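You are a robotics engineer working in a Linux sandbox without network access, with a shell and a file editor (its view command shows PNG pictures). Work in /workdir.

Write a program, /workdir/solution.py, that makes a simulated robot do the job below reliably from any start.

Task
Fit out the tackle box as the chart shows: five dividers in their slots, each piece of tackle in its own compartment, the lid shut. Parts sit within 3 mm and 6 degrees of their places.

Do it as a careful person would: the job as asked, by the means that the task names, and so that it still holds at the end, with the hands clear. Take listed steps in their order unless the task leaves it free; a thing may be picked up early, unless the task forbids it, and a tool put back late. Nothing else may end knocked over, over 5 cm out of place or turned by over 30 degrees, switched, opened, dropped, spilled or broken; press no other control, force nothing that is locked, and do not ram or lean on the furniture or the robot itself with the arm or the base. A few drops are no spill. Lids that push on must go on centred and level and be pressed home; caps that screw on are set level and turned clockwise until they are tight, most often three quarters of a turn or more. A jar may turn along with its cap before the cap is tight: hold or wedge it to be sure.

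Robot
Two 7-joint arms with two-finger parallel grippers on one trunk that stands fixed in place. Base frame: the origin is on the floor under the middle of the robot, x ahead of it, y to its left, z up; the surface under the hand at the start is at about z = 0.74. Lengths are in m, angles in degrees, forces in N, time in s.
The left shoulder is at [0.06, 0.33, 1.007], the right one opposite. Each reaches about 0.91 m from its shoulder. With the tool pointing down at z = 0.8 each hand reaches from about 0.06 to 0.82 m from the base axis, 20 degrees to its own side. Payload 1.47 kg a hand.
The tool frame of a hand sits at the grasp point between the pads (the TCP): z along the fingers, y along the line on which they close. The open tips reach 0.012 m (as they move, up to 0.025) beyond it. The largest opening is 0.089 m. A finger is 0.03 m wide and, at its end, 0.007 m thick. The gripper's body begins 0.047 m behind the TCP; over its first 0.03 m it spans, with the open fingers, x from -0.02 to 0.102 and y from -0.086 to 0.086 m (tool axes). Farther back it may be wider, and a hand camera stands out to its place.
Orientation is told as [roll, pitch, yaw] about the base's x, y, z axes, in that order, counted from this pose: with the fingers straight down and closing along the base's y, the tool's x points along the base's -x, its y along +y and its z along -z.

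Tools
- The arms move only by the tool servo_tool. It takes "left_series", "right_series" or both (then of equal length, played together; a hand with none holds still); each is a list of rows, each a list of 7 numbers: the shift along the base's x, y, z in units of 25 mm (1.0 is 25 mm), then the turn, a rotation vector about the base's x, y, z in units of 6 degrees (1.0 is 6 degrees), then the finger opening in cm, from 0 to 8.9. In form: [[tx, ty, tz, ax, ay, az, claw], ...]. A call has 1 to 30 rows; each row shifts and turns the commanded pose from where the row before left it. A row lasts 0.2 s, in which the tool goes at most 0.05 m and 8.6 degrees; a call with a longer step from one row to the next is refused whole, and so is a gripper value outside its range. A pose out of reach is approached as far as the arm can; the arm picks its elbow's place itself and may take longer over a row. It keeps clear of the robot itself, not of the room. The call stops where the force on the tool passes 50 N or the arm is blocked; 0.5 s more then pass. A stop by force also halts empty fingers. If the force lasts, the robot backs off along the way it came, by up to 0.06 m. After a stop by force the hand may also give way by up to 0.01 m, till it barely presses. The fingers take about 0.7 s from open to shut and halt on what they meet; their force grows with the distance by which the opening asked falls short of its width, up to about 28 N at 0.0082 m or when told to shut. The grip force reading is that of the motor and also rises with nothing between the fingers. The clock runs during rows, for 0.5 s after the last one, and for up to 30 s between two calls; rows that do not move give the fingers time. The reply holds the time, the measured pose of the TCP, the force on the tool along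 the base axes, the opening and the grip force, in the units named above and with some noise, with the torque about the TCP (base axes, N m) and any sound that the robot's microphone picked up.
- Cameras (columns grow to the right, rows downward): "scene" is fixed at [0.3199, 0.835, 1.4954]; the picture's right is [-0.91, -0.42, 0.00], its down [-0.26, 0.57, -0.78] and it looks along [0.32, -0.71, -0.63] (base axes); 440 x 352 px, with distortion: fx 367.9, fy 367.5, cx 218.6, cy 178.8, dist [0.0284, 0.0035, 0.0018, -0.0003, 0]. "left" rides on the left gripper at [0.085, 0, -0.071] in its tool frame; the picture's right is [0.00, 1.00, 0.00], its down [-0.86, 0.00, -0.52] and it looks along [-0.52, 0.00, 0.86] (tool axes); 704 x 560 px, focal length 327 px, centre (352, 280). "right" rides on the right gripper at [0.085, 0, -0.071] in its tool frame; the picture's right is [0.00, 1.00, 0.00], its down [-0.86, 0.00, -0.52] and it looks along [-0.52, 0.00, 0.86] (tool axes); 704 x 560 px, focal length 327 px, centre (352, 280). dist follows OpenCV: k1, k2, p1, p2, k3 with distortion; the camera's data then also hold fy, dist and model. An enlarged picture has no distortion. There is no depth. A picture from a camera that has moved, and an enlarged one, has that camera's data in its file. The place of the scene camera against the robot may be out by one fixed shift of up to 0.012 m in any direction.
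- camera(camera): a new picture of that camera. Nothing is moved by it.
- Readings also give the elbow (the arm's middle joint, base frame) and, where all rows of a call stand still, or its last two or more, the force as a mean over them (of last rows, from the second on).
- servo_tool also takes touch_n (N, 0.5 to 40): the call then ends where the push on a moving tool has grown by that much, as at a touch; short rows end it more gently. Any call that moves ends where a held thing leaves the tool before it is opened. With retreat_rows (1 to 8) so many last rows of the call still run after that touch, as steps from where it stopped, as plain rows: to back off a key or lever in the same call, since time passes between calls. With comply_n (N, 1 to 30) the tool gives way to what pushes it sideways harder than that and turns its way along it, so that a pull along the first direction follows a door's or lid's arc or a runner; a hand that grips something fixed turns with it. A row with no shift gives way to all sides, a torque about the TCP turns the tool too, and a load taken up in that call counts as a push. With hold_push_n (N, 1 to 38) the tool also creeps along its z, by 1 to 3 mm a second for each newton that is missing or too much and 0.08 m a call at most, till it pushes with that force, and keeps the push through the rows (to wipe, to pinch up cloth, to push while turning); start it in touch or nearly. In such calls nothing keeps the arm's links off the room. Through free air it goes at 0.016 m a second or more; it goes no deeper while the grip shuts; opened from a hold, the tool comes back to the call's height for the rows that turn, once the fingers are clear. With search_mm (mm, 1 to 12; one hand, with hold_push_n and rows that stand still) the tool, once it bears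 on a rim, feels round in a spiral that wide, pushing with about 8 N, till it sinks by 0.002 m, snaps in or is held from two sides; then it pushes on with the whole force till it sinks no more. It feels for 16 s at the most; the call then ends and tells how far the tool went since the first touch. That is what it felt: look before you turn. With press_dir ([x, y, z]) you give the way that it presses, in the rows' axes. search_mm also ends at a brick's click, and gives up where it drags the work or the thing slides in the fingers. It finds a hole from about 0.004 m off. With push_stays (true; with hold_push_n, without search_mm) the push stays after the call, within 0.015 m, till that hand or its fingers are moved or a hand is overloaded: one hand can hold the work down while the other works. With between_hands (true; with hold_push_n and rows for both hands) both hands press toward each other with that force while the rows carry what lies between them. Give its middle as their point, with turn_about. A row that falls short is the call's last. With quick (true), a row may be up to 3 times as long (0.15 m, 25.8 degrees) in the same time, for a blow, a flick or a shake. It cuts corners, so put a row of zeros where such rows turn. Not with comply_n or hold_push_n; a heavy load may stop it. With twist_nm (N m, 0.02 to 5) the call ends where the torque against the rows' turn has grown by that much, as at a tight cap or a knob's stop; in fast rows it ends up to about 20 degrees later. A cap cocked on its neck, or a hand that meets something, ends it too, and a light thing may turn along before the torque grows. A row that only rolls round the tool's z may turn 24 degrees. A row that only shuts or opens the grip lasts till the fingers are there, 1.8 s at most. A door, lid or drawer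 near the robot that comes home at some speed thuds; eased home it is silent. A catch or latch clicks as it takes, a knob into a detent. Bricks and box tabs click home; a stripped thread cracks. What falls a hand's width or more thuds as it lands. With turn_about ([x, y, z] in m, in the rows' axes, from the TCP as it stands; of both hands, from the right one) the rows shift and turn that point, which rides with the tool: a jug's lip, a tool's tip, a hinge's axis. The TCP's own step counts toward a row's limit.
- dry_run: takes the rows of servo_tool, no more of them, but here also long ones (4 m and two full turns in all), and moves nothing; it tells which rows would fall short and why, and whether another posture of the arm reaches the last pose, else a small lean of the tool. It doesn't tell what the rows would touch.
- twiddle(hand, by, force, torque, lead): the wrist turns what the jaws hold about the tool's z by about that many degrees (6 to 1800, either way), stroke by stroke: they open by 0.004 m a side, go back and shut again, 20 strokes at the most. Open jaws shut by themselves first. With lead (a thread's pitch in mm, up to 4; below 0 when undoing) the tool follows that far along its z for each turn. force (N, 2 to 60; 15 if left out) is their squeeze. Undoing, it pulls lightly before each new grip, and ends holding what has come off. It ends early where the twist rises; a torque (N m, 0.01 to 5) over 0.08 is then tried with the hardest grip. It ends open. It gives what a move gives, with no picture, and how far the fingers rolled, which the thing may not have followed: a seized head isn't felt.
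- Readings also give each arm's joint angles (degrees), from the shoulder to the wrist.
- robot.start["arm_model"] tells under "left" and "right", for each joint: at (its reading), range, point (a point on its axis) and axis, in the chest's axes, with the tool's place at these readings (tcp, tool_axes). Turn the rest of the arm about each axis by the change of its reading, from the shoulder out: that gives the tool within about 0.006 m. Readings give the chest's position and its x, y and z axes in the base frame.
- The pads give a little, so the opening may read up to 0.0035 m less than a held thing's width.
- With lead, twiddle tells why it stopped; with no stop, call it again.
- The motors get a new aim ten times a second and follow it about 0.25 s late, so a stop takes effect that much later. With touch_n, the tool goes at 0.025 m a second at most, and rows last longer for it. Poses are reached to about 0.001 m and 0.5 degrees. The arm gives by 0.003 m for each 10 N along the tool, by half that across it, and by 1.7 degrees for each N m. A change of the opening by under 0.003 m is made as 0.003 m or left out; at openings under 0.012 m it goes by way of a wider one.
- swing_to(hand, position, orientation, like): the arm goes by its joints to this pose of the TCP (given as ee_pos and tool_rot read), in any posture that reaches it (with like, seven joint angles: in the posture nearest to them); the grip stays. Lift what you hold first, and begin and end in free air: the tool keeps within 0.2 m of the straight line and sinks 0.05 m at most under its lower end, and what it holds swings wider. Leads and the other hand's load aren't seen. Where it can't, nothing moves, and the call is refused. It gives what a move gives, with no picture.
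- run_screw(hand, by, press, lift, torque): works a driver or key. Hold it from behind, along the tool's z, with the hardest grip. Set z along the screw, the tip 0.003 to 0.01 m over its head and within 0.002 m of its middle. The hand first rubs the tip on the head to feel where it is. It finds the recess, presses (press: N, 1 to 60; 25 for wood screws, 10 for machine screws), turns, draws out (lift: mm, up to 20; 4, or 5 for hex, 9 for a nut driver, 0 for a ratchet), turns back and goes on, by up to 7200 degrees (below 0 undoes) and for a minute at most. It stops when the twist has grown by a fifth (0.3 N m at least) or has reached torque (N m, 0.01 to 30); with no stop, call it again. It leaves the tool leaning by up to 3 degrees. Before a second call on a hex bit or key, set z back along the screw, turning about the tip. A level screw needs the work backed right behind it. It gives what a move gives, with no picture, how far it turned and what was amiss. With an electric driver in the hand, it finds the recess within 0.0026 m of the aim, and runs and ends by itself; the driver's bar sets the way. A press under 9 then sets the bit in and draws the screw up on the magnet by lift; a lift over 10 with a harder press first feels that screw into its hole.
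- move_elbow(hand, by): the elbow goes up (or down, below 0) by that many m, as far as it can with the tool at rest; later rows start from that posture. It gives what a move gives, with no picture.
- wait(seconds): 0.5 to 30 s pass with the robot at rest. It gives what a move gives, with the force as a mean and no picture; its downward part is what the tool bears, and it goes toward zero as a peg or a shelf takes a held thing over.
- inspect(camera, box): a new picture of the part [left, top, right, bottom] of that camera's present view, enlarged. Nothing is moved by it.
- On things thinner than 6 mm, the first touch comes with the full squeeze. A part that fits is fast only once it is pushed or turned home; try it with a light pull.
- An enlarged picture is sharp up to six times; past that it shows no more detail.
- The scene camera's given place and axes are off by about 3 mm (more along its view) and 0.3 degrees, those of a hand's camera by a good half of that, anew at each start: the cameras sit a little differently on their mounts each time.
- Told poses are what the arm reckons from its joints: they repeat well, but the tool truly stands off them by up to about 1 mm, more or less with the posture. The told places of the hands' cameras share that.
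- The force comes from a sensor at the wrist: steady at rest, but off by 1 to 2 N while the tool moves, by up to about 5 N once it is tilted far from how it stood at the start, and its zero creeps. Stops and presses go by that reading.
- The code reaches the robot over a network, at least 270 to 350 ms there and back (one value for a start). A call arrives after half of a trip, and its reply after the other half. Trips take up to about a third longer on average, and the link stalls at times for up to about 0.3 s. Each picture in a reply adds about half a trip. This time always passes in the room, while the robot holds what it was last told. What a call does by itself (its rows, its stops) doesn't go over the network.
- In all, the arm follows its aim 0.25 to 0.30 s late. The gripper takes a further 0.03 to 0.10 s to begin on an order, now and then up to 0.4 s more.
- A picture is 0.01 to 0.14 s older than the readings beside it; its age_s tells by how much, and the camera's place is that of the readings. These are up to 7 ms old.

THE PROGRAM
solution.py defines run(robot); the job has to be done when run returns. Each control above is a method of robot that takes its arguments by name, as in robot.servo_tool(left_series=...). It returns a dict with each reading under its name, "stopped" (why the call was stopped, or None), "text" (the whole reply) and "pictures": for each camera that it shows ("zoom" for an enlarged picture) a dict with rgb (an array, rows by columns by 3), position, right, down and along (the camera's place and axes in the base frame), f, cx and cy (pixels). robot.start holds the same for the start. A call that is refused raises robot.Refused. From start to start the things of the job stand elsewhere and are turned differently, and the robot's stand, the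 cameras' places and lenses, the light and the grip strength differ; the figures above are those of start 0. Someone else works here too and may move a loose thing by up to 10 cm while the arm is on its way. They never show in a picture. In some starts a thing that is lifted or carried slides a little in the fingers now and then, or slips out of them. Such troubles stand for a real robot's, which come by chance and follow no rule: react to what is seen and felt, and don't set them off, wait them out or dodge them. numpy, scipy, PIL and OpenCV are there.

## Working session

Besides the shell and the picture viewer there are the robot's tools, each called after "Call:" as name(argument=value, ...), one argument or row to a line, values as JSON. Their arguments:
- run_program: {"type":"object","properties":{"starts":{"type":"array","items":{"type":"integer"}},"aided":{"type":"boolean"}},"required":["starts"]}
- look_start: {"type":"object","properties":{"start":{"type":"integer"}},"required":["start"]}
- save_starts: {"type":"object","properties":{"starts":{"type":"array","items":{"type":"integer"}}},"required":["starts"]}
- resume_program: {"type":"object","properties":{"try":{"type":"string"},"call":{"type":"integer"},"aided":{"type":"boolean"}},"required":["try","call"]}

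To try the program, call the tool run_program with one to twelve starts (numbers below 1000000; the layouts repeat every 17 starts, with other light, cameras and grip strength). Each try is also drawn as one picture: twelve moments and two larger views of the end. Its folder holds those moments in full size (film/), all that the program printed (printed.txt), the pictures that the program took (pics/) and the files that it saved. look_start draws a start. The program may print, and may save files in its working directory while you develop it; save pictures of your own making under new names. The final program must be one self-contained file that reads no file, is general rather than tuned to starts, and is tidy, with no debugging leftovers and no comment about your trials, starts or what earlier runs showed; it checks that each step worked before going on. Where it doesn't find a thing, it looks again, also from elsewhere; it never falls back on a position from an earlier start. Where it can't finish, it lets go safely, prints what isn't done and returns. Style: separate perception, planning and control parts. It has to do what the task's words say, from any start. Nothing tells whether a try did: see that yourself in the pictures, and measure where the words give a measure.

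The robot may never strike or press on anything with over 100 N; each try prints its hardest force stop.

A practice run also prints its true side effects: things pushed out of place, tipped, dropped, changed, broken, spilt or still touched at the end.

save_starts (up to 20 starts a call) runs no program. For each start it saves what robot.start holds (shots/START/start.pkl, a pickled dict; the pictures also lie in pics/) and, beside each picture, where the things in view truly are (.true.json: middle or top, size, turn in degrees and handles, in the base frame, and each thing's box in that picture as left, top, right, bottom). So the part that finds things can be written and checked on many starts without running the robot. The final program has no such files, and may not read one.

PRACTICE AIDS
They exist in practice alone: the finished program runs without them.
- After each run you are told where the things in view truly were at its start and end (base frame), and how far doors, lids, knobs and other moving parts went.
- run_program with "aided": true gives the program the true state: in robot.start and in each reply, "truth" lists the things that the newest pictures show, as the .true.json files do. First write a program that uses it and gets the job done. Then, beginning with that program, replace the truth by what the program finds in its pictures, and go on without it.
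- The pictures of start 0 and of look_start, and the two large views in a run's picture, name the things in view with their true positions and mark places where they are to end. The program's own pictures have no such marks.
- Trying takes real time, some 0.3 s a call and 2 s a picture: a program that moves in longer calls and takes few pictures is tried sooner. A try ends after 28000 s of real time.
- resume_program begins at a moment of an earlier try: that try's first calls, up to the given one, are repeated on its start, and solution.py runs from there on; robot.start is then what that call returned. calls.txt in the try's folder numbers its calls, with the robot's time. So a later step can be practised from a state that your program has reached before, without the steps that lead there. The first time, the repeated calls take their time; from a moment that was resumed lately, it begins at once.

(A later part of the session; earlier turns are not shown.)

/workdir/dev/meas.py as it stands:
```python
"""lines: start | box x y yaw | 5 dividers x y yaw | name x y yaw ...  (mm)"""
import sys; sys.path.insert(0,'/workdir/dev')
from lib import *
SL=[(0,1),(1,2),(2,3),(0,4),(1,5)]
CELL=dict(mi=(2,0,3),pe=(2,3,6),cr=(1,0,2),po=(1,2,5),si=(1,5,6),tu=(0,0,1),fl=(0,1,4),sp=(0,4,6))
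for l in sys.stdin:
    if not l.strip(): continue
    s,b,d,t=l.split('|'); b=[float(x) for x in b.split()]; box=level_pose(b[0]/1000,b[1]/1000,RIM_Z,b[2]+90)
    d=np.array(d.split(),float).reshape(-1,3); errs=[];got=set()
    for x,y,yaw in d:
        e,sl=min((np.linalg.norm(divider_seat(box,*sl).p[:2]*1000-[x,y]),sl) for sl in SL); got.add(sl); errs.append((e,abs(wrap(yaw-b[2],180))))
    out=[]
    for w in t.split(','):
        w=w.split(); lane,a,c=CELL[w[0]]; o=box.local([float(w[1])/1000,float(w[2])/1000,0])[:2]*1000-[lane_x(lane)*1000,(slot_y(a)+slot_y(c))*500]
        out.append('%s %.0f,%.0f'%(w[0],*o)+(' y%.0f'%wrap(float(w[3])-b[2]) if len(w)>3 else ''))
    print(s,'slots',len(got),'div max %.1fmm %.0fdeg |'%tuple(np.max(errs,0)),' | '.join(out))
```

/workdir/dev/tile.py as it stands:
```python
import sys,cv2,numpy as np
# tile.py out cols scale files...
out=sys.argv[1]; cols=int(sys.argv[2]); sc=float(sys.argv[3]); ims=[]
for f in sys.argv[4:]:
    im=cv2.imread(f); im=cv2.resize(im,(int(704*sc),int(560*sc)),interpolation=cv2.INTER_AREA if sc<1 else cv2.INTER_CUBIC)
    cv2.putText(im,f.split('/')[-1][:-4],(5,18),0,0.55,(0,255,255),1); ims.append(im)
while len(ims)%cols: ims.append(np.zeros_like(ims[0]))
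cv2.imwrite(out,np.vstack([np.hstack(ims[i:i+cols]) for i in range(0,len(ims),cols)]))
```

Call:
run_program(
  starts=[412,413,414,415,416,417,418,419,420,421,422,423],
)

```text
start 412: the program ran to its end; ended at 1013 s after 490 calls; force stops 0; side effects: none; picture: runs/053_start412/film.png
truly, at the start (base frame, m): tackle box middle [0.533, 0.057, 0.758], turned -84.0 degrees; yellow divider middle [0.515, 0.396, 0.767], turned -103.0 degrees; yellow divider middle [0.506, 0.357, 0.767], turned -103.0 degrees; yellow divider middle [0.497, 0.318, 0.767], turned -103.0 degrees; yellow divider middle [0.488, 0.279, 0.767], turned -103.0 degrees; yellow divider middle [0.479, 0.24, 0.767], turned -103.0 degrees; green minnow lure middle [0.459, -0.401, 0.748], turned 147.0 degrees; pink pencil lure middle [0.49, -0.185, 0.76], turned -90.0 degrees; orange crank lure middle [0.48, -0.304, 0.76], turned -90.0 degrees; red popper lure middle [0.381, -0.097, 0.748], turned -162.0 degrees; bell sinker middle [0.533, -0.305, 0.763], turned -90.0 degrees; purple bead tub middle [0.585, -0.088, 0.753], turned -180.0 degrees; white float middle [0.589, -0.193, 0.76], turned -65.0 degrees; blue leader spool middle [0.663, -0.143, 0.748], turned -11.0 degrees; tackle box lid middle [0.667, 0.071, 0.847], turned to 125.0 degrees (shut 0.0, open 125.0); tackle board middle [0.515, -0.235, 0.75], turned -90.0 degrees
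truly, at the end (base frame, m): tackle box middle [0.53, 0.052, 0.758], turned -84.0 degrees; yellow divider middle [0.468, 0.122, 0.759], turned -84.0 degrees; yellow divider middle [0.526, 0.09, 0.759], turned -84.0 degrees; yellow divider middle [0.583, 0.058, 0.759], turned 96.0 degrees; yellow divider middle [0.48, 0.009, 0.759], turned -84.0 degrees; yellow divider middle [0.537, -0.023, 0.759], turned -84.0 degrees; green minnow lure middle [0.578, 0.115, 0.752], turned -86.0 degrees; pink pencil lure middle [0.589, 0.003, 0.752], turned -84.0 degrees; orange crank lure middle [0.522, 0.126, 0.752], turned -84.0 degrees; red popper lure middle [0.53, 0.034, 0.752], turned -83.0 degrees; purple bead tub middle [0.464, 0.143, 0.755], turned 104.0 degrees; white float middle [0.473, 0.065, 0.752], turned -84.0 degrees; blue leader spool middle [0.483, -0.029, 0.752], turned 144.0 degrees; divider board middle [0.496, 0.312, 0.75], turned -103.0 degrees; tackle board middle [0.515, -0.235, 0.75], turned -90.0 degrees
truly, parts that move: tackle box lid turns from 0 (shut) to 125 (open) degrees: 125 at the start, -0 to 125 on the way, -0 at the end
Setback: the lid is out of reach.
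The tackle box is fitted out and shut.

start 413: the program ran to its end; ended at 2884 s after 1712 calls; force stops 0; side effects: none; picture: runs/053_start413/film.png
truly, at the start (base frame, m): tackle box middle [0.492, 0.032, 0.758], turned -88.0 degrees; yellow divider middle [0.441, 0.376, 0.767], turned -65.0 degrees; yellow divider middle [0.457, 0.339, 0.767], turned -65.0 degrees; yellow divider middle [0.474, 0.303, 0.767], turned -65.0 degrees; yellow divider middle [0.49, 0.267, 0.767], turned -65.0 degrees; yellow divider middle [0.507, 0.23, 0.767], turned -65.0 degrees; green minnow lure middle [0.367, -0.247, 0.76], turned 93.0 degrees; pink pencil lure middle [0.44, -0.185, 0.76], turned -90.0 degrees; orange crank lure middle [0.43, -0.304, 0.76], turned -90.0 degrees; red popper lure middle [0.345, -0.351, 0.758], turned -6.0 degrees; bell sinker middle [0.483, -0.305, 0.763], turned -90.0 degrees; purple bead tub middle [0.516, -0.396, 0.751], turned 0.0 degrees; white float middle [0.554, -0.316, 0.76], turned 60.0 degrees; blue leader spool middle [0.353, -0.074, 0.748], turned -169.0 degrees; tackle box lid middle [0.627, 0.037, 0.847], turned to 125.0 degrees (shut 0.0, open 125.0); divider board middle [0.474, 0.303, 0.75], turned -65.0 degrees
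truly, at the end (base frame, m): tackle box middle [0.474, 0.011, 0.758], turned -83.0 degrees; yellow divider middle [0.411, 0.079, 0.759], turned -83.0 degrees; yellow divider middle [0.469, 0.049, 0.759], turned -83.0 degrees; yellow divider middle [0.528, 0.018, 0.759], turned 97.0 degrees; yellow divider middle [0.462, 0.107, 0.745], turned 124.0 degrees; yellow divider middle [0.484, -0.064, 0.759], turned -82.0 degrees; green minnow lure middle [0.519, 0.076, 0.752], turned -82.0 degrees; pink pencil lure middle [0.535, -0.037, 0.752], turned -80.0 degrees; orange crank lure middle [0.465, 0.078, 0.753], turned -77.0 degrees; red popper lure middle [0.475, -0.007, 0.752], turned -80.0 degrees; bell sinker middle [0.486, -0.083, 0.755], turned -109.0 degrees; purple bead tub middle [0.408, 0.098, 0.755], turned -128.0 degrees; white float middle [0.419, 0.022, 0.751], turned -81.0 degrees; blue leader spool middle [0.431, -0.071, 0.752], turned -133.0 degrees; divider board middle [0.476, 0.298, 0.75], turned -65.0 degrees; tackle board middle [0.465, -0.235, 0.75], turned -90.0 degrees
truly, parts that move: tackle box lid turns from 0 (shut) to 125 (open) degrees: 125 at the start, 125 to 125 on the way, 125 at the end
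ke the divider was found.
Setback: no way to take the divider was found.
Setback: no way to take the divider was found.
Setback: no way to take the divider was found.
Setback: no way to take the divider was found.
Setback: no way to take the divider was found.
Setback: no way to take the divider was found.
Setback: no way to take the divider was found.
Setback: no way to take the divider was found.
Setback: no way to take the divider was found.
Setback: the divider has moved.
Setback: no way to take the divider was found.
Setback: no way to take the divider was found.
Setback: no way to take the divider was found.
Setback: no way to take the divider was found.
Setback: no way to take the divider was found.
Setback: no way to take the divider was found.
Setback: no way to take the divider was found.
Setback: no way to take the divider was found.
Setback: no way to take the divider was found.
Setback: no way to take the divider was found.
Setback: no way to take the divider was found.
Setback: no way to take the divider was found.
Setback: no way to take the divider was found.
Setback: no way to take the divider was found.
Setback: no way to take the divider was found.
Setback: no way to take the divider was found.
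Setback: no way to take the divider was found.
Setback: no way to take the divider was found.
Setback: no way to take the divider was found.
Setback: no way to take the divider was found.
Setback: no way to take the divider was found.
Setback: no way to take the divider was found.
Setback: no way to take the divider was found.
Setback: the fingers missed the pencil.
Setback: the crank has moved.
Setback: the float slipped out.
Setback: the float slipped out.
Setback: no way to take the divider was found.
Setback: no way to take the divider was found.
Setback: no way to take the divider was found.
Setback: no way to take the divider was found.
Setback: no way to take the divider was found.
Setback: no way to take the divider was found.
Setback: no way to take the divider was found.
Setback: no way to take the divider was found.
Setback: no way to take the divider was found.
Setback: no way to take the divider was found.
Setback: no way to take the divider was found.
Setback: the divider has moved.
Setback: no way to take the divider was found.
Setback: the divider has moved.
Setback: the divider has moved.
Setback: no way to take the divider was found.
Setback: no way to take the divider was found.
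Not done: the divider in lane 1, slot 4; the lid.

start 414: the program ran to its end; ended at 1179 s after 553 calls; force stops 0; side effects: none; picture: runs/053_start414/film.png
truly, at the start (base frame, m): tackle box middle [0.619, -0.033, 0.758], turned -103.0 degrees; yellow divider middle [0.615, 0.3, 0.767], turned -90.0 degrees; yellow divider middle [0.615, 0.26, 0.767], turned -90.0 degrees; yellow divider middle [0.615, 0.22, 0.767], turned -90.0 degrees; yellow divider middle [0.615, 0.18, 0.767], turned -90.0 degrees; yellow divider middle [0.615, 0.14, 0.767], turned -90.0 degrees; green minnow lure middle [0.466, -0.295, 0.748], turned 48.0 degrees; pink pencil lure middle [0.59, -0.285, 0.76], turned -90.0 degrees; orange crank lure middle [0.58, -0.404, 0.76], turned -90.0 degrees; red popper lure middle [0.787, -0.246, 0.748], turned 145.0 degrees; bell sinker middle [0.633, -0.405, 0.763], turned -90.0 degrees; purple bead tub middle [0.524, -0.481, 0.753], turned 10.0 degrees; white float middle [0.72, -0.282, 0.76], turned 90.0 degrees; blue leader spool middle [0.58, -0.484, 0.748], turned -54.0 degrees; divider board middle [0.615, 0.22, 0.75], turned -90.0 degrees; tackle board middle [0.615, -0.335, 0.75], turned -90.0 degrees
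truly, at the end (base frame, m): tackle box middle [0.614, -0.035, 0.758], turned -102.0 degrees; yellow divider middle [0.577, 0.05, 0.759], turned -102.0 degrees; yellow divider middle [0.621, 0.002, 0.759], turned -102.0 degrees; yellow divider middle [0.667, -0.045, 0.759], turned 78.0 degrees; yellow divider middle [0.553, -0.061, 0.759], turned -102.0 degrees; yellow divider middle [0.598, -0.108, 0.759], turned -102.0 degrees; green minnow lure middle [0.678, 0.009, 0.752], turned -103.0 degrees; pink pencil lure middle [0.657, -0.103, 0.752], turned -103.0 degrees; orange crank lure middle [0.629, 0.04, 0.752], turned -101.0 degrees; red popper lure middle [0.61, -0.052, 0.752], turned -100.0 degrees; purple bead tub middle [0.581, 0.07, 0.755], turned -166.0 degrees; white float middle [0.565, -0.005, 0.752], turned -102.0 degrees; blue leader spool middle [0.545, -0.098, 0.752], turned -126.0 degrees; tackle board middle [0.615, -0.335, 0.75], turned -90.0 degrees; divider board middle [0.615, 0.216, 0.75], turned -90.0 degrees
truly, parts that move: tackle box lid turns from 0 (shut) to 125 (open) degrees: 125 at the start, -0 to 125 on the way, -0 at the end
Setback: the divider can't be put down as it sits in the fingers.
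The tackle box is fitted out and shut.

start 415: the program ran to its end; ended at 1010 s after 481 calls; force stops 0; side effects: none; picture: runs/053_start415/film.png
truly, at the start (base frame, m): tackle box middle [0.539, -0.085, 0.758], turned -88.0 degrees; yellow divider middle [0.56, 0.242, 0.767], turned -107.0 degrees; yellow divider middle [0.548, 0.203, 0.767], turned -107.0 degrees; yellow divider middle [0.536, 0.165, 0.767], turned -107.0 degrees; yellow divider middle [0.525, 0.127, 0.767], turned -107.0 degrees; yellow divider middle [0.513, 0.089, 0.767], turned -107.0 degrees; green minnow lure middle [0.408, -0.071, 0.748], turned 75.0 degrees; pink pencil lure middle [0.49, -0.335, 0.76], turned -90.0 degrees; orange crank lure middle [0.48, -0.454, 0.76], turned -90.0 degrees; red popper lure middle [0.697, -0.265, 0.748], turned 74.0 degrees; bell sinker middle [0.533, -0.455, 0.763], turned -90.0 degrees; purple bead tub middle [0.362, -0.337, 0.751], turned -42.0 degrees; white float middle [0.409, -0.254, 0.748], turned 4.0 degrees; blue leader spool middle [0.644, -0.415, 0.754], turned 34.0 degrees; divider board middle [0.536, 0.165, 0.75], turned -107.0 degrees; tackle box lid middle [0.673, -0.08, 0.847], turned to 125.0 degrees (shut 0.0, open 125.0)
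truly, at the end (base frame, m): tackle box middle [0.537, -0.087, 0.758], turned -88.0 degrees; yellow divider middle [0.481, -0.014, 0.759], turned -88.0 degrees; yellow divider middle [0.536, -0.05, 0.759], turned -88.0 degrees; yellow divider middle [0.591, -0.086, 0.759], turned 92.0 degrees; yellow divider middle [0.484, -0.127, 0.759], turned -88.0 degrees; yellow divider middle [0.539, -0.163, 0.759], turned -88.0 degrees; green minnow lure middle [0.588, -0.027, 0.752], turned -88.0 degrees; pink pencil lure middle [0.592, -0.142, 0.752], turned -88.0 degrees; orange crank lure middle [0.534, -0.009, 0.752], turned -89.0 degrees; red popper lure middle [0.538, -0.106, 0.752], turned -89.0 degrees; purple bead tub middle [0.479, 0.007, 0.755], turned -171.0 degrees; white float middle [0.481, -0.069, 0.752], turned -87.0 degrees; blue leader spool middle [0.486, -0.165, 0.752], turned 35.0 degrees; tackle board middle [0.515, -0.385, 0.75], turned -90.0 degrees; divider board middle [0.536, 0.165, 0.75], turned -107.0 degrees
truly, parts that move: tackle box lid turns from 0 (shut) to 125 (open) degrees: 125 at the start, -0 to 125 on the way, -0 at the end
The tackle box is fitted out and shut.

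start 416: the program ran to its end; ended at 1000 s after 505 calls; force stops 0; side effects: none; picture: runs/053_start416/film.png
truly, at the start (base frame, m): tackle box middle [0.623, -0.016, 0.758], turned -89.0 degrees; yellow divider middle [0.603, 0.299, 0.767], turned -91.0 degrees; yellow divider middle [0.603, 0.259, 0.767], turned -91.0 degrees; yellow divider middle [0.603, 0.219, 0.767], turned -91.0 degrees; yellow divider middle [0.602, 0.179, 0.767], turned -91.0 degrees; yellow divider middle [0.602, 0.139, 0.767], turned -91.0 degrees; green minnow lure middle [0.513, -0.265, 0.76], turned -79.0 degrees; pink pencil lure middle [0.59, -0.285, 0.76], turned -90.0 degrees; orange crank lure middle [0.58, -0.404, 0.76], turned -90.0 degrees; red popper lure middle [0.479, -0.083, 0.748], turned 19.0 degrees; bell sinker middle [0.633, -0.405, 0.763], turned -90.0 degrees; purple bead tub middle [0.463, -0.46, 0.751], turned 123.0 degrees; white float middle [0.697, -0.477, 0.748], turned -146.0 degrees; blue leader spool middle [0.764, -0.367, 0.748], turned 70.0 degrees; tackle board middle [0.615, -0.335, 0.75], turned -90.0 degrees; divider board middle [0.603, 0.219, 0.75], turned -91.0 degrees
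truly, at the end (base frame, m): tackle box middle [0.62, -0.018, 0.758], turned -88.0 degrees; yellow divider middle [0.564, 0.055, 0.759], turned -88.0 degrees; yellow divider middle [0.619, 0.019, 0.759], turned -88.0 degrees; yellow divider middle [0.675, -0.017, 0.759], turned 92.0 degrees; yellow divider middle [0.568, -0.058, 0.759], turned -88.0 degrees; yellow divider middle [0.622, -0.094, 0.759], turned -88.0 degrees; green minnow lure middle [0.671, 0.041, 0.752], turned -88.0 degrees; pink pencil lure middle [0.676, -0.073, 0.752], turned -88.0 degrees; orange crank lure middle [0.62, 0.058, 0.752], turned -89.0 degrees; red popper lure middle [0.622, -0.037, 0.752], turned -87.0 degrees; purple bead tub middle [0.565, 0.073, 0.755], turned 81.0 degrees; white float middle [0.565, 0.002, 0.752], turned -89.0 degrees; blue leader spool middle [0.57, -0.096, 0.752], turned 114.0 degrees; tackle board middle [0.615, -0.335, 0.75], turned -90.0 degrees; divider board middle [0.603, 0.209, 0.75], turned -91.0 degrees
truly, parts that move: tackle box lid turns from 0 (shut) to 125 (open) degrees: 125 at the start, -0 to 125 on the way, -0 at the end
The tackle box is fitted out and shut.

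start 417: the program ran to its end; ended at 934 s after 482 calls; force stops 0; side effects: none; picture: runs/053_start417/film.png
truly, at the start (base frame, m): tackle box middle [0.645, -0.085, 0.758], turned -101.0 degrees; yellow divider middle [0.615, 0.25, 0.767], turned -90.0 degrees; yellow divider middle [0.615, 0.21, 0.767], turned -90.0 degrees; yellow divider middle [0.615, 0.17, 0.767], turned -90.0 degrees; yellow divider middle [0.615, 0.13, 0.767], turned -90.0 degrees; yellow divider middle [0.615, 0.09, 0.767], turned -90.0 degrees; green minnow lure middle [0.458, -0.174, 0.748], turned -73.0 degrees; pink pencil lure middle [0.621, -0.336, 0.76], turned -97.0 degrees; orange crank lure middle [0.597, -0.453, 0.76], turned -97.0 degrees; red popper lure middle [0.733, -0.396, 0.76], turned 159.0 degrees; bell sinker middle [0.65, -0.46, 0.763], turned -97.0 degrees; purple bead tub middle [0.456, -0.518, 0.751], turned 144.0 degrees; white float middle [0.503, -0.426, 0.751], turned -175.0 degrees; blue leader spool middle [0.465, -0.267, 0.748], turned -164.0 degrees; tackle board middle [0.64, -0.388, 0.75], turned -97.0 degrees; divider board middle [0.615, 0.17, 0.75], turned -90.0 degrees
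truly, at the end (base frame, m): tackle box middle [0.642, -0.083, 0.758], turned -101.0 degrees; yellow divider middle [0.603, 0.001, 0.759], turned -101.0 degrees; yellow divider middle [0.649, -0.046, 0.759], turned -101.0 degrees; yellow divider middle [0.695, -0.093, 0.759], turned -101.0 degrees; yellow divider middle [0.582, -0.11, 0.759], turned -101.0 degrees; yellow divider middle [0.628, -0.157, 0.759], turned -101.0 degrees; green minnow lure middle [0.705, -0.035, 0.752], turned -102.0 degrees; pink pencil lure middle [0.684, -0.148, 0.752], turned -101.0 degrees; orange crank lure middle [0.656, -0.008, 0.752], turned -101.0 degrees; red popper lure middle [0.638, -0.101, 0.752], turned -101.0 degrees; purple bead tub middle [0.607, 0.021, 0.755], turned 87.0 degrees; white float middle [0.592, -0.054, 0.752], turned -101.0 degrees; blue leader spool middle [0.573, -0.148, 0.752], turned 5.0 degrees; tackle board middle [0.64, -0.388, 0.75], turned -97.0 degrees
truly, parts that move: tackle box lid turns from 0 (shut) to 125 (open) degrees: 125 at the start, -0 to 125 on the way, -0 at the end
The tackle box is fitted out and shut.

start 418: the program ran to its end; ended at 1001 s after 513 calls; force stops 0; side effects: none; picture: runs/053_start418/film.png
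truly, at the start (base frame, m): tackle box middle [0.481, -0.006, 0.758], turned -93.0 degrees; yellow divider middle [0.467, 0.344, 0.767], turned -96.0 degrees; yellow divider middle [0.463, 0.304, 0.767], turned -96.0 degrees; yellow divider middle [0.459, 0.264, 0.767], turned -96.0 degrees; yellow divider middle [0.455, 0.225, 0.767], turned -96.0 degrees; yellow divider middle [0.451, 0.185, 0.767], turned -96.0 degrees; green minnow lure middle [0.293, -0.26, 0.748], turned 103.0 degrees; pink pencil lure middle [0.44, -0.235, 0.76], turned -90.0 degrees; orange crank lure middle [0.43, -0.354, 0.76], turned -90.0 degrees; red popper lure middle [0.438, -0.441, 0.748], turned -60.0 degrees; bell sinker middle [0.483, -0.355, 0.763], turned -90.0 degrees; purple bead tub middle [0.592, -0.297, 0.751], turned -78.0 degrees; white float middle [0.615, -0.413, 0.748], turned 64.0 degrees; blue leader spool middle [0.598, -0.178, 0.748], turned 121.0 degrees; tackle board middle [0.465, -0.285, 0.75], turned -90.0 degrees; tackle box lid middle [0.615, -0.014, 0.847], turned to 125.0 degrees (shut 0.0, open 125.0)
truly, at the end (base frame, m): tackle box middle [0.475, -0.003, 0.758], turned -94.0 degrees; yellow divider middle [0.426, 0.076, 0.759], turned -95.0 degrees; yellow divider middle [0.478, 0.034, 0.759], turned -94.0 degrees; yellow divider middle [0.529, -0.007, 0.759], turned 86.0 degrees; yellow divider middle [0.418, -0.037, 0.759], turned -94.0 degrees; yellow divider middle [0.469, -0.079, 0.759], turned -95.0 degrees; green minnow lure middle [0.533, 0.052, 0.752], turned -97.0 degrees; pink pencil lure middle [0.525, -0.066, 0.752], turned -95.0 degrees; orange crank lure middle [0.481, 0.072, 0.752], turned -91.0 degrees; red popper lure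 middle [0.474, -0.021, 0.752], turned -96.0 degrees; purple bead tub middle [0.427, 0.094, 0.755], turned -86.0 degrees; white float middle [0.422, 0.018, 0.752], turned -93.0 degrees; blue leader spool middle [0.414, -0.072, 0.752], turned 71.0 degrees; tackle board middle [0.465, -0.285, 0.75], turned -90.0 degrees; divider board middle [0.459, 0.267, 0.75], turned -96.0 degrees; chart middle [0.736, 0.325, 0.873], turned -82.0 degrees
truly, parts that move: tackle box lid turns from 0 (shut) to 125 (open) degrees: 125 at the start, -0 to 125 on the way, -0 at the end
Setback: the divider slipped out.
Setback: the divider slipped out.
Setback: the popper slipped out.
Setback: the popper slipped out.
The tackle box is fitted out and shut.

start 419: the program ran to its end; ended at 949 s after 524 calls; force stops 0; side effects: none; picture: runs/053_start419/film.png
truly, at the start (base frame, m): tackle box middle [0.638, -0.003, 0.758], turned -93.0 degrees; yellow divider middle [0.605, 0.333, 0.767], turned -91.0 degrees; yellow divider middle [0.604, 0.293, 0.767], turned -91.0 degrees; yellow divider middle [0.604, 0.253, 0.767], turned -91.0 degrees; yellow divider middle [0.603, 0.213, 0.767], turned -91.0 degrees; yellow divider middle [0.602, 0.173, 0.767], turned -91.0 degrees; green minnow lure middle [0.463, -0.209, 0.748], turned 131.0 degrees; pink pencil lure middle [0.614, -0.234, 0.76], turned -96.0 degrees; orange crank lure middle [0.591, -0.351, 0.76], turned -96.0 degrees; red popper lure middle [0.763, -0.297, 0.748], turned -96.0 degrees; bell sinker middle [0.644, -0.358, 0.763], turned -96.0 degrees; purple bead tub middle [0.448, -0.291, 0.751], turned -151.0 degrees; white float middle [0.486, -0.133, 0.748], turned 177.0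 degrees; blue leader spool middle [0.736, -0.415, 0.758], turned 115.0 degrees; divider board middle [0.604, 0.253, 0.75], turned -91.0 degrees; tackle box lid middle [0.772, -0.009, 0.847], turned to 125.0 degrees (shut 0.0, open 125.0)
truly, at the end (base frame, m): tackle box middle [0.632, -0.005, 0.758], turned -93.0 degrees; yellow divider middle [0.583, 0.074, 0.759], turned -94.0 degrees; yellow divider middle [0.634, 0.032, 0.759], turned -93.0 degrees; yellow divider middle [0.686, -0.008, 0.759], turned 87.0 degrees; yellow divider middle [0.576, -0.04, 0.759], turned -93.0 degrees; yellow divider middle [0.628, -0.08, 0.759], turned 87.0 degrees; green minnow lure middle [0.69, 0.05, 0.752], turned -94.0 degrees; pink pencil lure middle [0.684, -0.063, 0.752], turned -93.0 degrees; orange crank lure middle [0.637, 0.07, 0.752], turned -91.0 degrees; red popper lure middle [0.63, -0.022, 0.752], turned -91.0 degrees; purple bead tub middle [0.584, 0.093, 0.755], turned 149.0 degrees; white float middle [0.58, 0.017, 0.752], turned -91.0 degrees; blue leader spool middle [0.574, -0.077, 0.752], turned 130.0 degrees; divider board middle [0.604, 0.25, 0.75], turned -91.0 degrees; tackle board middle [0.633, -0.286, 0.75], turned -96.0 degrees
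truly, parts that move: tackle box lid turns from 0 (shut) to 125 (open) degrees: 125 at the start, -0 to 125 on the way, -0 at the end
Setback: the crank slipped out.
Setback: the fingers missed the bead tub.
The tackle box is fitted out and shut.

start 420: the program ran to its end; ended at 1136 s after 581 calls; force stops 0; side effects: none; picture: runs/053_start420/film.png
truly, at the start (base frame, m): tackle box middle [0.57, 0.017, 0.758], turned -93.0 degrees; yellow divider middle [0.566, 0.338, 0.767], turned -92.0 degrees; yellow divider middle [0.564, 0.298, 0.767], turned -92.0 degrees; yellow divider middle [0.563, 0.258, 0.767], turned -92.0 degrees; yellow divider middle [0.561, 0.218, 0.767], turned -92.0 degrees; yellow divider middle [0.56, 0.178, 0.767], turned -92.0 degrees; green minnow lure middle [0.723, -0.165, 0.748], turned -32.0 degrees; pink pencil lure middle [0.54, -0.235, 0.76], turned -90.0 degrees; orange crank lure middle [0.53, -0.354, 0.76], turned -90.0 degrees; red popper lure middle [0.709, -0.313, 0.748], turned 81.0 degrees; bell sinker middle [0.583, -0.355, 0.763], turned -90.0 degrees; purple bead tub middle [0.411, -0.241, 0.751], turned 105.0 degrees; white float middle [0.434, -0.383, 0.751], turned -175.0 degrees; blue leader spool middle [0.624, -0.426, 0.748], turned 40.0 degrees; divider board middle [0.563, 0.258, 0.75], turned -92.0 degrees; tackle box lid middle [0.705, 0.01, 0.847], turned to 125.0 degrees (shut 0.0, open 125.0)
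truly, at the end (base frame, m): tackle box middle [0.567, 0.015, 0.758], turned -93.0 degrees; yellow divider middle [0.517, 0.093, 0.759], turned -93.0 degrees; yellow divider middle [0.569, 0.053, 0.759], turned -93.0 degrees; yellow divider middle [0.621, 0.013, 0.759], turned 87.0 degrees; yellow divider middle [0.511, -0.02, 0.759], turned -93.0 degrees; yellow divider middle [0.563, -0.06, 0.759], turned -93.0 degrees; green minnow lure middle [0.622, 0.071, 0.752], turned -93.0 degrees; pink pencil lure middle [0.619, -0.046, 0.752], turned -92.0 degrees; orange crank lure middle [0.572, 0.093, 0.752], turned -93.0 degrees; red popper lure middle [0.566, -0.003, 0.752], turned -93.0 degrees; purple bead tub middle [0.518, 0.112, 0.755], turned -152.0 degrees; white float middle [0.514, 0.039, 0.752], turned -94.0 degrees; blue leader spool middle [0.509, -0.057, 0.752], turned 114.0 degrees; tackle board middle [0.565, -0.285, 0.75], turned -90.0 degrees; divider board middle [0.563, 0.256, 0.75], turned -92.0 degrees
truly, parts that move: tackle box lid turns from 0 (shut) to 125 (open) degrees: 125 at the start, -0 to 125 on the way, -0 at the end
Setback: the crank slipped out.
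The tackle box is fitted out and shut.

start 421: the program ran to its end; ended at 1024 s after 529 calls; force stops 0; side effects: none; picture: runs/053_start421/film.png
truly, at the start (base frame, m): tackle box middle [0.635, 0.07, 0.758], turned -99.0 degrees; yellow divider middle [0.624, 0.396, 0.767], turned -89.0 degrees; yellow divider middle [0.624, 0.356, 0.767], turned -89.0 degrees; yellow divider middle [0.625, 0.316, 0.767], turned -89.0 degrees; yellow divider middle [0.625, 0.276, 0.767], turned -89.0 degrees; yellow divider middle [0.625, 0.236, 0.767], turned -89.0 degrees; green minnow lure middle [0.473, -0.232, 0.748], turned -120.0 degrees; pink pencil lure middle [0.588, -0.162, 0.76], turned -89.0 degrees; orange crank lure middle [0.579, -0.281, 0.76], turned -89.0 degrees; red popper lure middle [0.456, -0.044, 0.748], turned 119.0 degrees; bell sinker middle [0.632, -0.281, 0.763], turned -89.0 degrees; purple bead tub middle [0.702, -0.224, 0.763], turned -108.0 degrees; white float middle [0.709, -0.352, 0.748], turned -145.0 degrees; blue leader spool middle [0.518, -0.333, 0.758], turned 172.0 degrees; tackle board middle [0.614, -0.212, 0.75], turned -89.0 degrees; divider board middle [0.625, 0.316, 0.75], turned -89.0 degrees
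truly, at the end (base frame, m): tackle box middle [0.632, 0.067, 0.758], turned -98.0 degrees; yellow divider middle [0.589, 0.149, 0.759], turned -98.0 degrees; yellow divider middle [0.637, 0.104, 0.759], turned -98.0 degrees; yellow divider middle [0.685, 0.059, 0.759], turned 81.0 degrees; yellow divider middle [0.573, 0.037, 0.759], turned -98.0 degrees; yellow divider middle [0.621, -0.008, 0.759], turned -98.0 degrees; green minnow lure middle [0.689, 0.117, 0.752], turned -97.0 degrees; pink pencil lure middle [0.678, 0.002, 0.752], turned -98.0 degrees; orange crank lure middle [0.643, 0.143, 0.752], turned -98.0 degrees; red popper lure middle [0.629, 0.049, 0.752], turned -98.0 degrees; purple bead tub middle [0.591, 0.169, 0.755], turned 148.0 degrees; white float middle [0.58, 0.094, 0.752], turned -98.0 degrees; blue leader spool middle [0.569, -0.001, 0.752], turned 73.0 degrees; divider board middle [0.625, 0.305, 0.75], turned -89.0 degrees; tackle board middle [0.614, -0.212, 0.75], turned -89.0 degrees
truly, parts that move: tackle box lid turns from 0 (shut) to 125 (open) degrees: 125 at the start, -0 to 125 on the way, -0 at the end
The tackle box is fitted out and shut.

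start 422: the program ran to its end; ended at 965 s after 472 calls; force stops 0; side effects: none; picture: runs/053_start422/film.png
truly, at the start (base frame, m): tackle box middle [0.541, 0.023, 0.758], turned -83.0 degrees; yellow divider middle [0.538, 0.349, 0.767], turned -96.0 degrees; yellow divider middle [0.534, 0.309, 0.767], turned -96.0 degrees; yellow divider middle [0.53, 0.269, 0.767], turned -96.0 degrees; yellow divider middle [0.526, 0.229, 0.767], turned -96.0 degrees; yellow divider middle [0.522, 0.19, 0.767], turned -96.0 degrees; green minnow lure middle [0.621, -0.241, 0.76], turned 101.0 degrees; pink pencil lure middle [0.49, -0.235, 0.76], turned -90.0 degrees; orange crank lure middle [0.48, -0.354, 0.76], turned -90.0 degrees; red popper lure middle [0.372, -0.103, 0.748], turned 8.0 degrees; bell sinker middle [0.533, -0.355, 0.763], turned -90.0 degrees; purple bead tub middle [0.656, -0.33, 0.751], turned 122.0 degrees; white float middle [0.471, -0.47, 0.748], turned 83.0 degrees; blue leader spool middle [0.691, -0.153, 0.748], turned -3.0 degrees; tackle board middle [0.515, -0.285, 0.75], turned -90.0 degrees; tackle box lid middle [0.675, 0.038, 0.847], turned to 125.0 degrees (shut 0.0, open 125.0)
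truly, at the end (base frame, m): tackle box middle [0.536, 0.022, 0.758], turned -84.0 degrees; yellow divider middle [0.474, 0.092, 0.759], turned -85.0 degrees; yellow divider middle [0.532, 0.06, 0.759], turned -85.0 degrees; yellow divider middle [0.589, 0.027, 0.759], turned 96.0 degrees; yellow divider middle [0.486, -0.021, 0.759], turned -85.0 degrees; yellow divider middle [0.543, -0.053, 0.759], turned -85.0 degrees; green minnow lure middle [0.583, 0.083, 0.752], turned -84.0 degrees; pink pencil lure middle [0.595, -0.029, 0.752], turned -84.0 degrees; orange crank lure middle [0.529, 0.098, 0.752], turned -85.0 degrees; red popper lure middle [0.538, 0.003, 0.752], turned -87.0 degrees; purple bead tub middle [0.472, 0.112, 0.755], turned 84.0 degrees; white float middle [0.48, 0.034, 0.752], turned -84.0 degrees; blue leader spool middle [0.49, -0.059, 0.752], turned -90.0 degrees; tackle board middle [0.515, -0.285, 0.75], turned -90.0 degrees; divider board middle [0.53, 0.269, 0.75], turned -96.0 degrees
truly, parts that move: tackle box lid turns from 0 (shut) to 125 (open) degrees: 125 at the start, -0 to 125 on the way, -0 at the end
The tackle box is fitted out and shut.

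start 423: the program ran to its end; ended at 1156 s after 602 calls; force stops 0; side effects: none; picture: runs/053_start423/film.png
truly, at the start (base frame, m): tackle box middle [0.631, -0.041, 0.758], turned -110.0 degrees; yellow divider middle [0.615, 0.3, 0.767], turned -90.0 degrees; yellow divider middle [0.615, 0.26, 0.767], turned -90.0 degrees; yellow divider middle [0.615, 0.22, 0.767], turned -90.0 degrees; yellow divider middle [0.615, 0.18, 0.767], turned -90.0 degrees; yellow divider middle [0.615, 0.14, 0.767], turned -90.0 degrees; green minnow lure middle [0.479, -0.428, 0.748], turned -90.0 degrees; pink pencil lure middle [0.59, -0.285, 0.76], turned -90.0 degrees; orange crank lure middle [0.58, -0.404, 0.76], turned -90.0 degrees; red popper lure middle [0.746, -0.366, 0.748], turned 95.0 degrees; bell sinker middle [0.633, -0.405, 0.763], turned -90.0 degrees; purple bead tub middle [0.464, -0.145, 0.751], turned -125.0 degrees; white float middle [0.776, -0.233, 0.748], turned -29.0 degrees; blue leader spool middle [0.53, -0.335, 0.76], turned -128.0 degrees; divider board middle [0.615, 0.22, 0.75], turned -90.0 degrees; tackle board middle [0.615, -0.335, 0.75], turned -90.0 degrees
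truly, at the end (base frame, m): tackle box middle [0.626, -0.044, 0.758], turned -109.0 degrees; yellow divider middle [0.6, 0.045, 0.759], turned -109.0 degrees; yellow divider middle [0.639, -0.009, 0.759], turned -109.0 degrees; yellow divider middle [0.677, -0.063, 0.759], turned 71.0 degrees; yellow divider middle [0.562, -0.063, 0.759], turned -109.0 degrees; yellow divider middle [0.601, -0.116, 0.759], turned -109.0 degrees; green minnow lure middle [0.696, -0.009, 0.752], turned -110.0 degrees; pink pencil lure middle [0.659, -0.116, 0.752], turned -109.0 degrees; orange crank lure middle [0.649, 0.029, 0.752], turned -110.0 degrees; red popper lure middle [0.62, -0.061, 0.752], turned -109.0 degrees; bell sinker middle [0.594, -0.134, 0.755], turned -117.0 degrees; purple bead tub middle [0.607, 0.063, 0.755], turned 123.0 degrees; white float middle [0.58, -0.008, 0.752], turned -110.0 degrees; blue leader spool middle [0.55, -0.099, 0.752], turned -29.0 degrees; tackle board middle [0.615, -0.335, 0.75], turned -90.0 degrees; divider board middle [0.615, 0.212, 0.75], turned -90.0 degrees
truly, parts that move: tackle box lid turns from 0 (shut) to 125 (open) degrees: 125 at the start, -0 to 125 on the way, -0 at the end
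Setback: the pencil slipped out.
Setback: the fingers missed the sinker.
Setback: the leader spool slipped out.
Setback: the popper slipped out.
The tackle box is fitted out and shut.
```

```bash
cd /workdir && cp solution.py dev/final_b.py && cat > dev/r053.txt <<'EOF'
412|530 52 -84|468 122 -84 526 90 -84 583 58 96 480 9 -84 537 -23 -84|mi 578 115 -86,pe 589 3 -84,cr 522 126 -84,po 530 34 -83,tu 464 143,fl 473 65 -84,sp 483 -29
414|614 -35 -102|577 50 -102 621 2 -102 667 -45 78 553 -61 -102 598 -108 -102|mi 678 9 -103,pe 657 -103 -103,cr 629 40 -101,po 610 -52 -100,tu 581 70,fl 565 -5 -102,sp 545 -98
415|537 -87 -88|481 -14 -88 536 -50 -88 591 -86 92 484 -127 -88 539 -163 -88|mi 588 -27 -88,pe 592 -142 -88,cr 534 -9 -89,po 538 -106 -89,tu 479 7,fl 481 -69 -87,sp 486 -165
416|620 -18 -88|564 55 -88 619 19 -88 675 -17 92 568 -58 -88 622 -94 -88|mi 671 41 -88,pe 676 -73 -88,cr 620 58 -89,po 622 -37 -87,tu 565 73,fl 565 2 -89,sp 570 -96
417|642 -83 -101|603 1 -101 649 -46 -101 695 -93 -101 582 -110 -101 628 -157 -101|mi 705 -35 -102,pe 684 -148 -101,cr 656 -8 -101,po 638 -101 -101,tu 607 21,fl 592 -54 -101,sp 573 -148
418|475 -3 -94|426 76 -95 478 34 -94 529 -7 86 418 -37 -94 469 -79 -95|mi 533 52 -97,pe 525 -66 -95,cr 481 72 -91,po 474 -21 -96,tu 427 94,fl 422 18 -93,sp 414 -72
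419|632 -5 -93|583 74 -94 634 32 -93 686 -8 87 576 -40 -93 628 -80 87|mi 690 50 -94,pe 684 -63 -93,cr 637 70 -91,po 630 -22 -91,tu 584 93,fl 580 17 -91,sp 574 -77
420|567 15 -93|517 93 -93 569 53 -93 621 13 87 511 -20 -93 563 -60 -93|mi 622 71 -93,pe 619 -46 -92,cr 572 93 -93,po 566 -3 -93,tu 518 112,fl 514 39 -94,sp 509 -57
421|632 67 -98|589 149 -98 637 104 -98 685 59 81 573 37 -98 621 -8 -98|mi 689 117 -97,pe 678 2 -98,cr 643 143 -98,po 629 49 -98,tu 591 169,fl 580 94 -98,sp 569 -1
422|536 22 -84|474 92 -85 532 60 -85 589 27 96 486 -21 -85 543 -53 -85|mi 583 83 -84,pe 595 -29 -84,cr 529 98 -85,po 538 3 -87,tu 472 112,fl 480 34 -84,sp 490 -59
423|626 -44 -109|600 45 -109 639 -9 -109 677 -63 71 562 -63 -109 601 -116 -109|mi 696 -9 -110,pe 659 -116 -109,cr 649 29 -110,po 620 -61 -109,si 594 -134,tu 607 63,fl 580 -8 -110,sp 550 -99
EOF
sed -i 's/o=box.local(\[float(w\[1\])\/1000,float(w\[2\])\/1000,0\])\[:2\]\*1000-\[lane_x(lane)\*1000,(slot_y(a)+slot_y(c))\*500\]/o=(box.local([float(w[1])\/1000,float(w[2])\/1000,0])-Compartment(lane,a,c).middle)[:2]*1000; worst=max(worst,np.hypot(*o))/; s/^    out=\[\]/    out=[]; worst=0/; s/'"' | '"'.join(out))/'"' | '"'.join(out),"worst %.1f"%worst)/' dev/meas.py; python3 dev/meas.py < dev/r053.txt; python3 dev/meas.py < dev/r052.txt | awk '{print $1,$NF}' | tr '\n' ' '; echo; uniq -c runs/053_start413/printed.txt; sed -n 1,260p runs/053_start413/calls.txt | awk '{printf "%s:%s ",$1,substr($4,1,3)}'
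```

```text
412 slots 5 div max 0.9mm 0deg | mi 0,0 y-2 | pe -0,2 y0 | cr -0,-2 y0 | po -2,1 y1 | tu -2,2 | fl -1,0 y0 | sp -1,0 worst 3.3
414 slots 5 div max 1.2mm 0deg | mi -1,-1 y-1 | pe 2,-0 y-1 | cr -1,0 y1 | po -0,1 y2 | tu -0,1 | fl -0,0 y0 | sp -0,0 worst 2.2
415 slots 5 div max 1.0mm 0deg | mi -1,1 y0 | pe -1,0 y0 | cr -0,2 y-1 | po 0,-0 y-1 | tu -1,1 | fl -1,1 y1 | sp 0,-0 worst 2.0
416 slots 5 div max 1.4mm 0deg | mi -1,-0 y0 | pe 0,0 y0 | cr 3,-0 y-1 | po 1,-0 y1 | tu 2,-2 | fl -0,3 y-1 | sp 1,-0 worst 3.1
417 slots 5 div max 0.4mm 0deg | mi -1,2 y-1 | pe -0,1 y0 | cr -1,0 y0 | po -0,0 y0 | tu -0,0 | fl -1,0 y0 | sp -1,-1 worst 2.3
418 slots 5 div max 1.1mm 1deg | mi 0,2 y-3 | pe 0,-2 y-1 | cr 1,-1 y3 | po 0,1 y-2 | tu -1,-2 | fl -0,-2 y1 | sp -2,3 worst 3.6
419 slots 5 div max 1.4mm 1deg | mi 1,1 y-1 | pe 1,2 y0 | cr 1,-1 y2 | po -1,2 y2 | tu 1,0 | fl 1,0 y2 | sp -0,1 worst 2.3
420 slots 5 div max 0.8mm 0deg | mi -2,2 y0 | pe 1,-1 y1 | cr 1,2 y0 | po -0,1 y0 | tu -0,-1 | fl -0,2 y-1 | sp -0,1 worst 2.5
421 slots 5 div max 0.7mm 1deg | mi -5,0 y1 | pe 1,-1 y0 | cr 0,1 y0 | po -0,1 y0 | tu -1,0 | fl -1,1 y0 | sp 1,-0 worst 4.5
422 slots 5 div max 1.0mm 1deg | mi -1,-1 y0 | pe -1,0 y0 | cr 1,0 y-1 | po 0,-0 y-3 | tu -0,1 | fl -0,-1 y0 | sp -0,0 worst 1.7
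423 slots 5 div max 1.4mm 0deg | mi 1,-1 y-1 | pe 1,-0 y0 | cr -2,0 y-1 | po -0,1 y0 | si -1,-1 | tu 1,0 | fl -1,0 y-1 | sp 0,-1 worst 2.1
400 3.2 401 2.3 402 3.2 403 3.4 404 3.2 405 1.8 406 2.4 407 2.5 408 3.2 409 4.5 410 2.4 411 4.1 
      1 Setback: the divider slipped out.
     10 Setback: no way to take the divider was found.
      1 Setback: the divider has moved.
     10 Setback: no way to take the divider was found.
      1 Setback: the divider has moved.
     23 Setback: no way to take the divider was found.
      1 Setback: the fingers missed the pencil.
      1 Setback: the crank has moved.
      2 Setback: the float slipped out.
     11 Setback: no way to take the divider was found.
      1 Setback: the divider has moved.
      1 Setback: no way to take the divider was found.
      2 Setback: the divider has moved.
      2 Setback: no way to take the divider was found.
      1 Not done: the divider in lane 1, slot 4; the lid.
1:ser 2:cam 3:ser 4:cam 5:ser 6:cam 7:ser 8:cam 9:ser 10:cam 11:ser 12:cam 13:ser 14:cam 15:ser 16:cam 17:ser 18:cam 19:ser 20:cam 21:ser 22:cam 23:ser 24:cam 25:ser 26:ser 27:cam 28:ser 29:cam 30:ser 31:cam 32:ser 33:cam 34:ser 35:cam 36:ser 37:cam 38:ser 39:cam 40:ser 41:cam 42:dry 43:ser 44:ser 45:dry 46:ser 47:cam 48:ser 49:ser 50:ser 51:ser 52:ser 53:ser 54:cam 55:ser 56:cam 57:cam 58:ins 59:ser 60:ser 61:ser 62:ser 63:cam 64:cam 65:ins 66:dry 67:ser 68:cam 69:ser 70:ser 71:ser 72:ser 73:ser 74:ser 75:dry 76:ser 77:cam 78:dry 79:ser 80:cam 81:dry 82:ser 83:cam 84:dry 85:ser 86:cam 87:dry 88:ser 89:cam 90:dry 91:ser 92:cam 93:dry 94:ser 95:cam 96:dry 97:ser 98:cam 99:dry 100:ser 101:cam 102:dry 103:ser 104:cam 105:dry 106:ser 107:cam 108:ser 109:ser 110:ser 111:ser 112:ser 113:dry 114:ser 115:cam 116:dry 117:ser 118:cam 119:dry 120:ser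 121:cam 122:dry 123:ser 124:cam 125:dry 126:ser 127:cam 128:ser 129:ser 130:ser 131:ser 132:ser 133:dry 134:ser 135:cam 136:dry 137:ser 138:cam 139:dry 140:ser 141:cam 142:dry 143:ser 144:cam 145:dry 146:ser 147:cam 148:dry 149:ser 150:cam 151:dry 152:ser 153:cam 154:dry 155:ser 156:cam 157:dry 158:ser 159:cam 160:dry 161:ser 162:ser 163:cam 164:dry 165:ser 166:cam 167:dry 168:ser 169:cam 170:dry 171:ser 172:cam 173:dry 174:ser 175:cam 176:dry 177:ser 178:cam 179:dry 180:ser 181:cam 182:dry 183:ser 184:cam 185:dry 186:ser 187:cam 188:dry 189:ser 190:cam 191:dry 192:ser 193:cam 194:dry 195:ser 196:cam 197:dry 198:ser 199:cam 200:dry 201:ser 202:cam 203:dry 204:ser 205:cam 206:dry 207:ser 208:cam 209:ser 210:ser 211:ser 212:ser 213:dry 214:ser 215:cam 216:dry 217:ser 218:ser 219:cam 220:dry 221:ser 222:cam 223:dry 224:ser 225:cam 226:dry 227:ser 228:cam 229:dry 230:ser 231:cam 232:dry 233:ser 234:cam 235:dry 236:ser 237:cam 238:dry 239:ser 240:cam 241:ser 242:ser 243:ser 244:ser 245:dry 246:ser 247:cam 248:dry 249:ser 250:ser 251:cam 252:dry 253:ser 254:cam 255:dry 256:ser 257:cam 258:dry 259:ser 260:cam 
```

View /workdir/runs/053_start413/film.png

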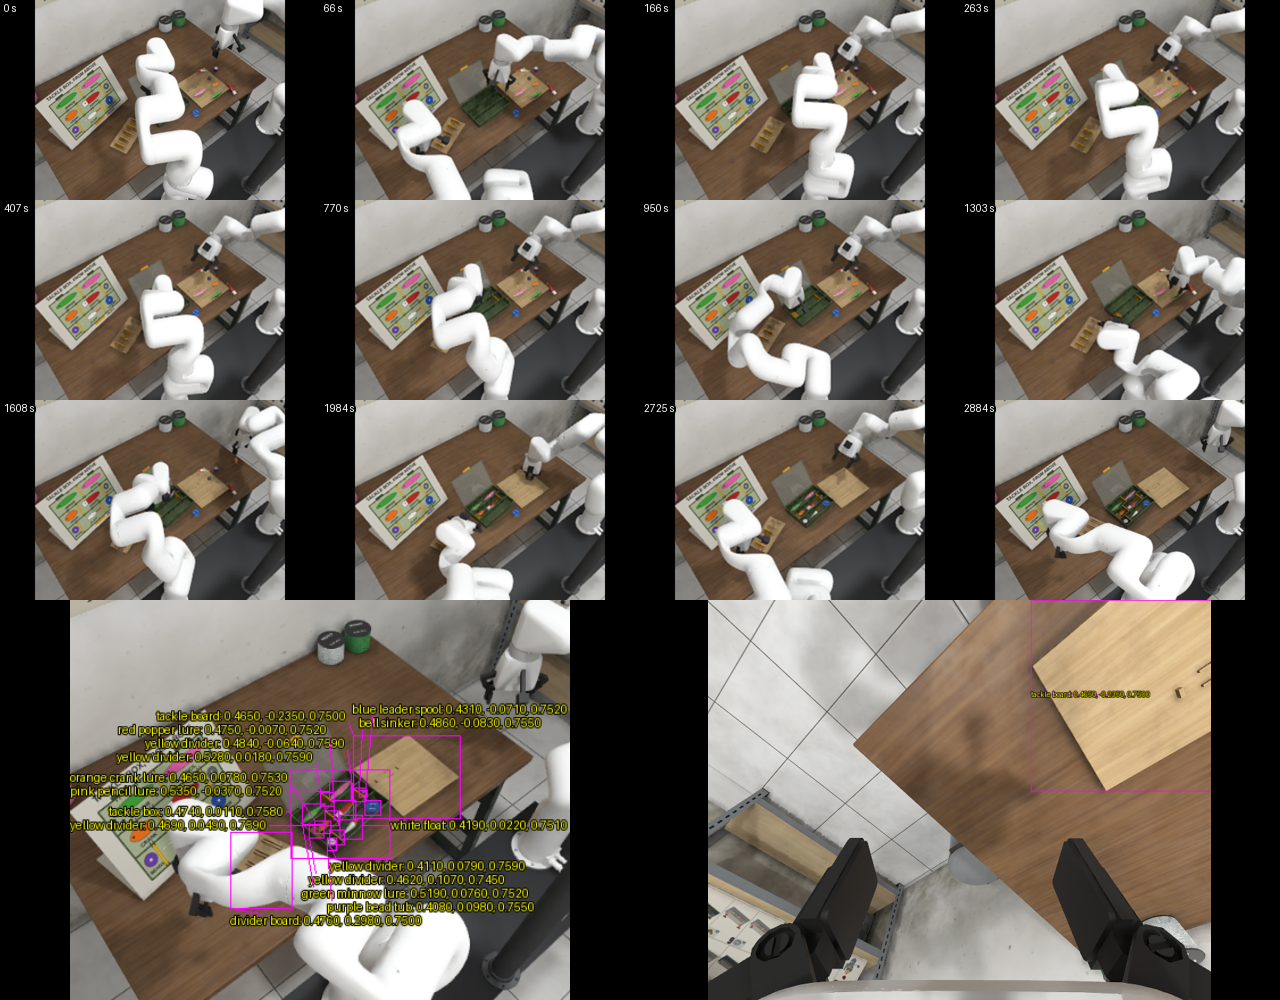

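```bash
cd /workdir && ls runs/053_start413/pics/*.png | sed 's/.*\///; s/.png//' | sed -n 30,110p | tr '\n' ' '; sed -n 50,78p runs/053_start413/calls.txt | tr '\n' ';'
```

```text
081_left 082_zoom 086_left 096_left 1001_right 1004_right 1007_right 100_left 1010_right 1013_right 1016_right 1024_left 1026_left 1027_right 1028_zoom 1036_left 103_left 1040_left 1043_left 1046_left 1048_right 1050_right 1052_right 1054_right 1056_right 1061_right 1065_right 106_left 1070_right 1077_left 1079_left 1080_right 1081_zoom 1090_left 1094_left 1098_left 1106_left 1109_left 110_left 1112_left 1120_left 1123_left 1132_left 113_left 1140_right 1141_left 1142_zoom 1149_left 1153_left 1156_left 1159_left 1162_left 1165_left 116_left 1173_left 1176_left 1179_left 1187_left 1190_left 1194_left 1202_left 1205_left 1208_right 120_left 1211_right 1217_right 1224_left 1226_left 1227_right 1228_zoom 1234_right 1237_right 123_left 1240_right 1243_right 1246_right 1254_left 1256_left 1257_right 1258_zoom 1265_right 50 121.4 s servo_tool;51 123.0 s servo_tool;52 125.0 s servo_tool;53 127.5 s servo_tool;54 128.0 s camera;55 129.6 s servo_tool;56 130.0 s camera;57 130.5 s camera;58 131.2 s inspect;59 137.4 s servo_tool;60 138.8 s servo_tool;61 140.7 s servo_tool;62 142.4 s servo_tool;63 142.7 s camera;64 143.3 s camera;65 143.9 s inspect;66 144.5 s dry_run;67 147.1 s servo_tool;68 147.6 s camera;69 149.2 s servo_tool;70 151.5 s servo_tool;71 153.7 s servo_tool;72 155.2 s servo_tool;73 157.3 s servo_tool;74 159.6 s servo_tool;75 160.0 s dry_run;76 161.3 s servo_tool;77 161.7 s camera;78 162.3 s dry_run;
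```

```bash
cd /workdir && ls runs/053_start413/pics/0[5-9]?_*.png | sed 's/.*\///; s/.png//' | tr '\n' ' '; P=runs/053_start413/pics; python3 dev/tile.py /tmp/v1.png 3 0.7 $(ls $P/0[6-9]?_*.png | sed -n '2,20p' | head -11) $P/103_left.png
```

```text
052_right 061_left 069_right 072_right 073_left 074_zoom 080_right 081_left 082_zoom 086_left 096_left 
```

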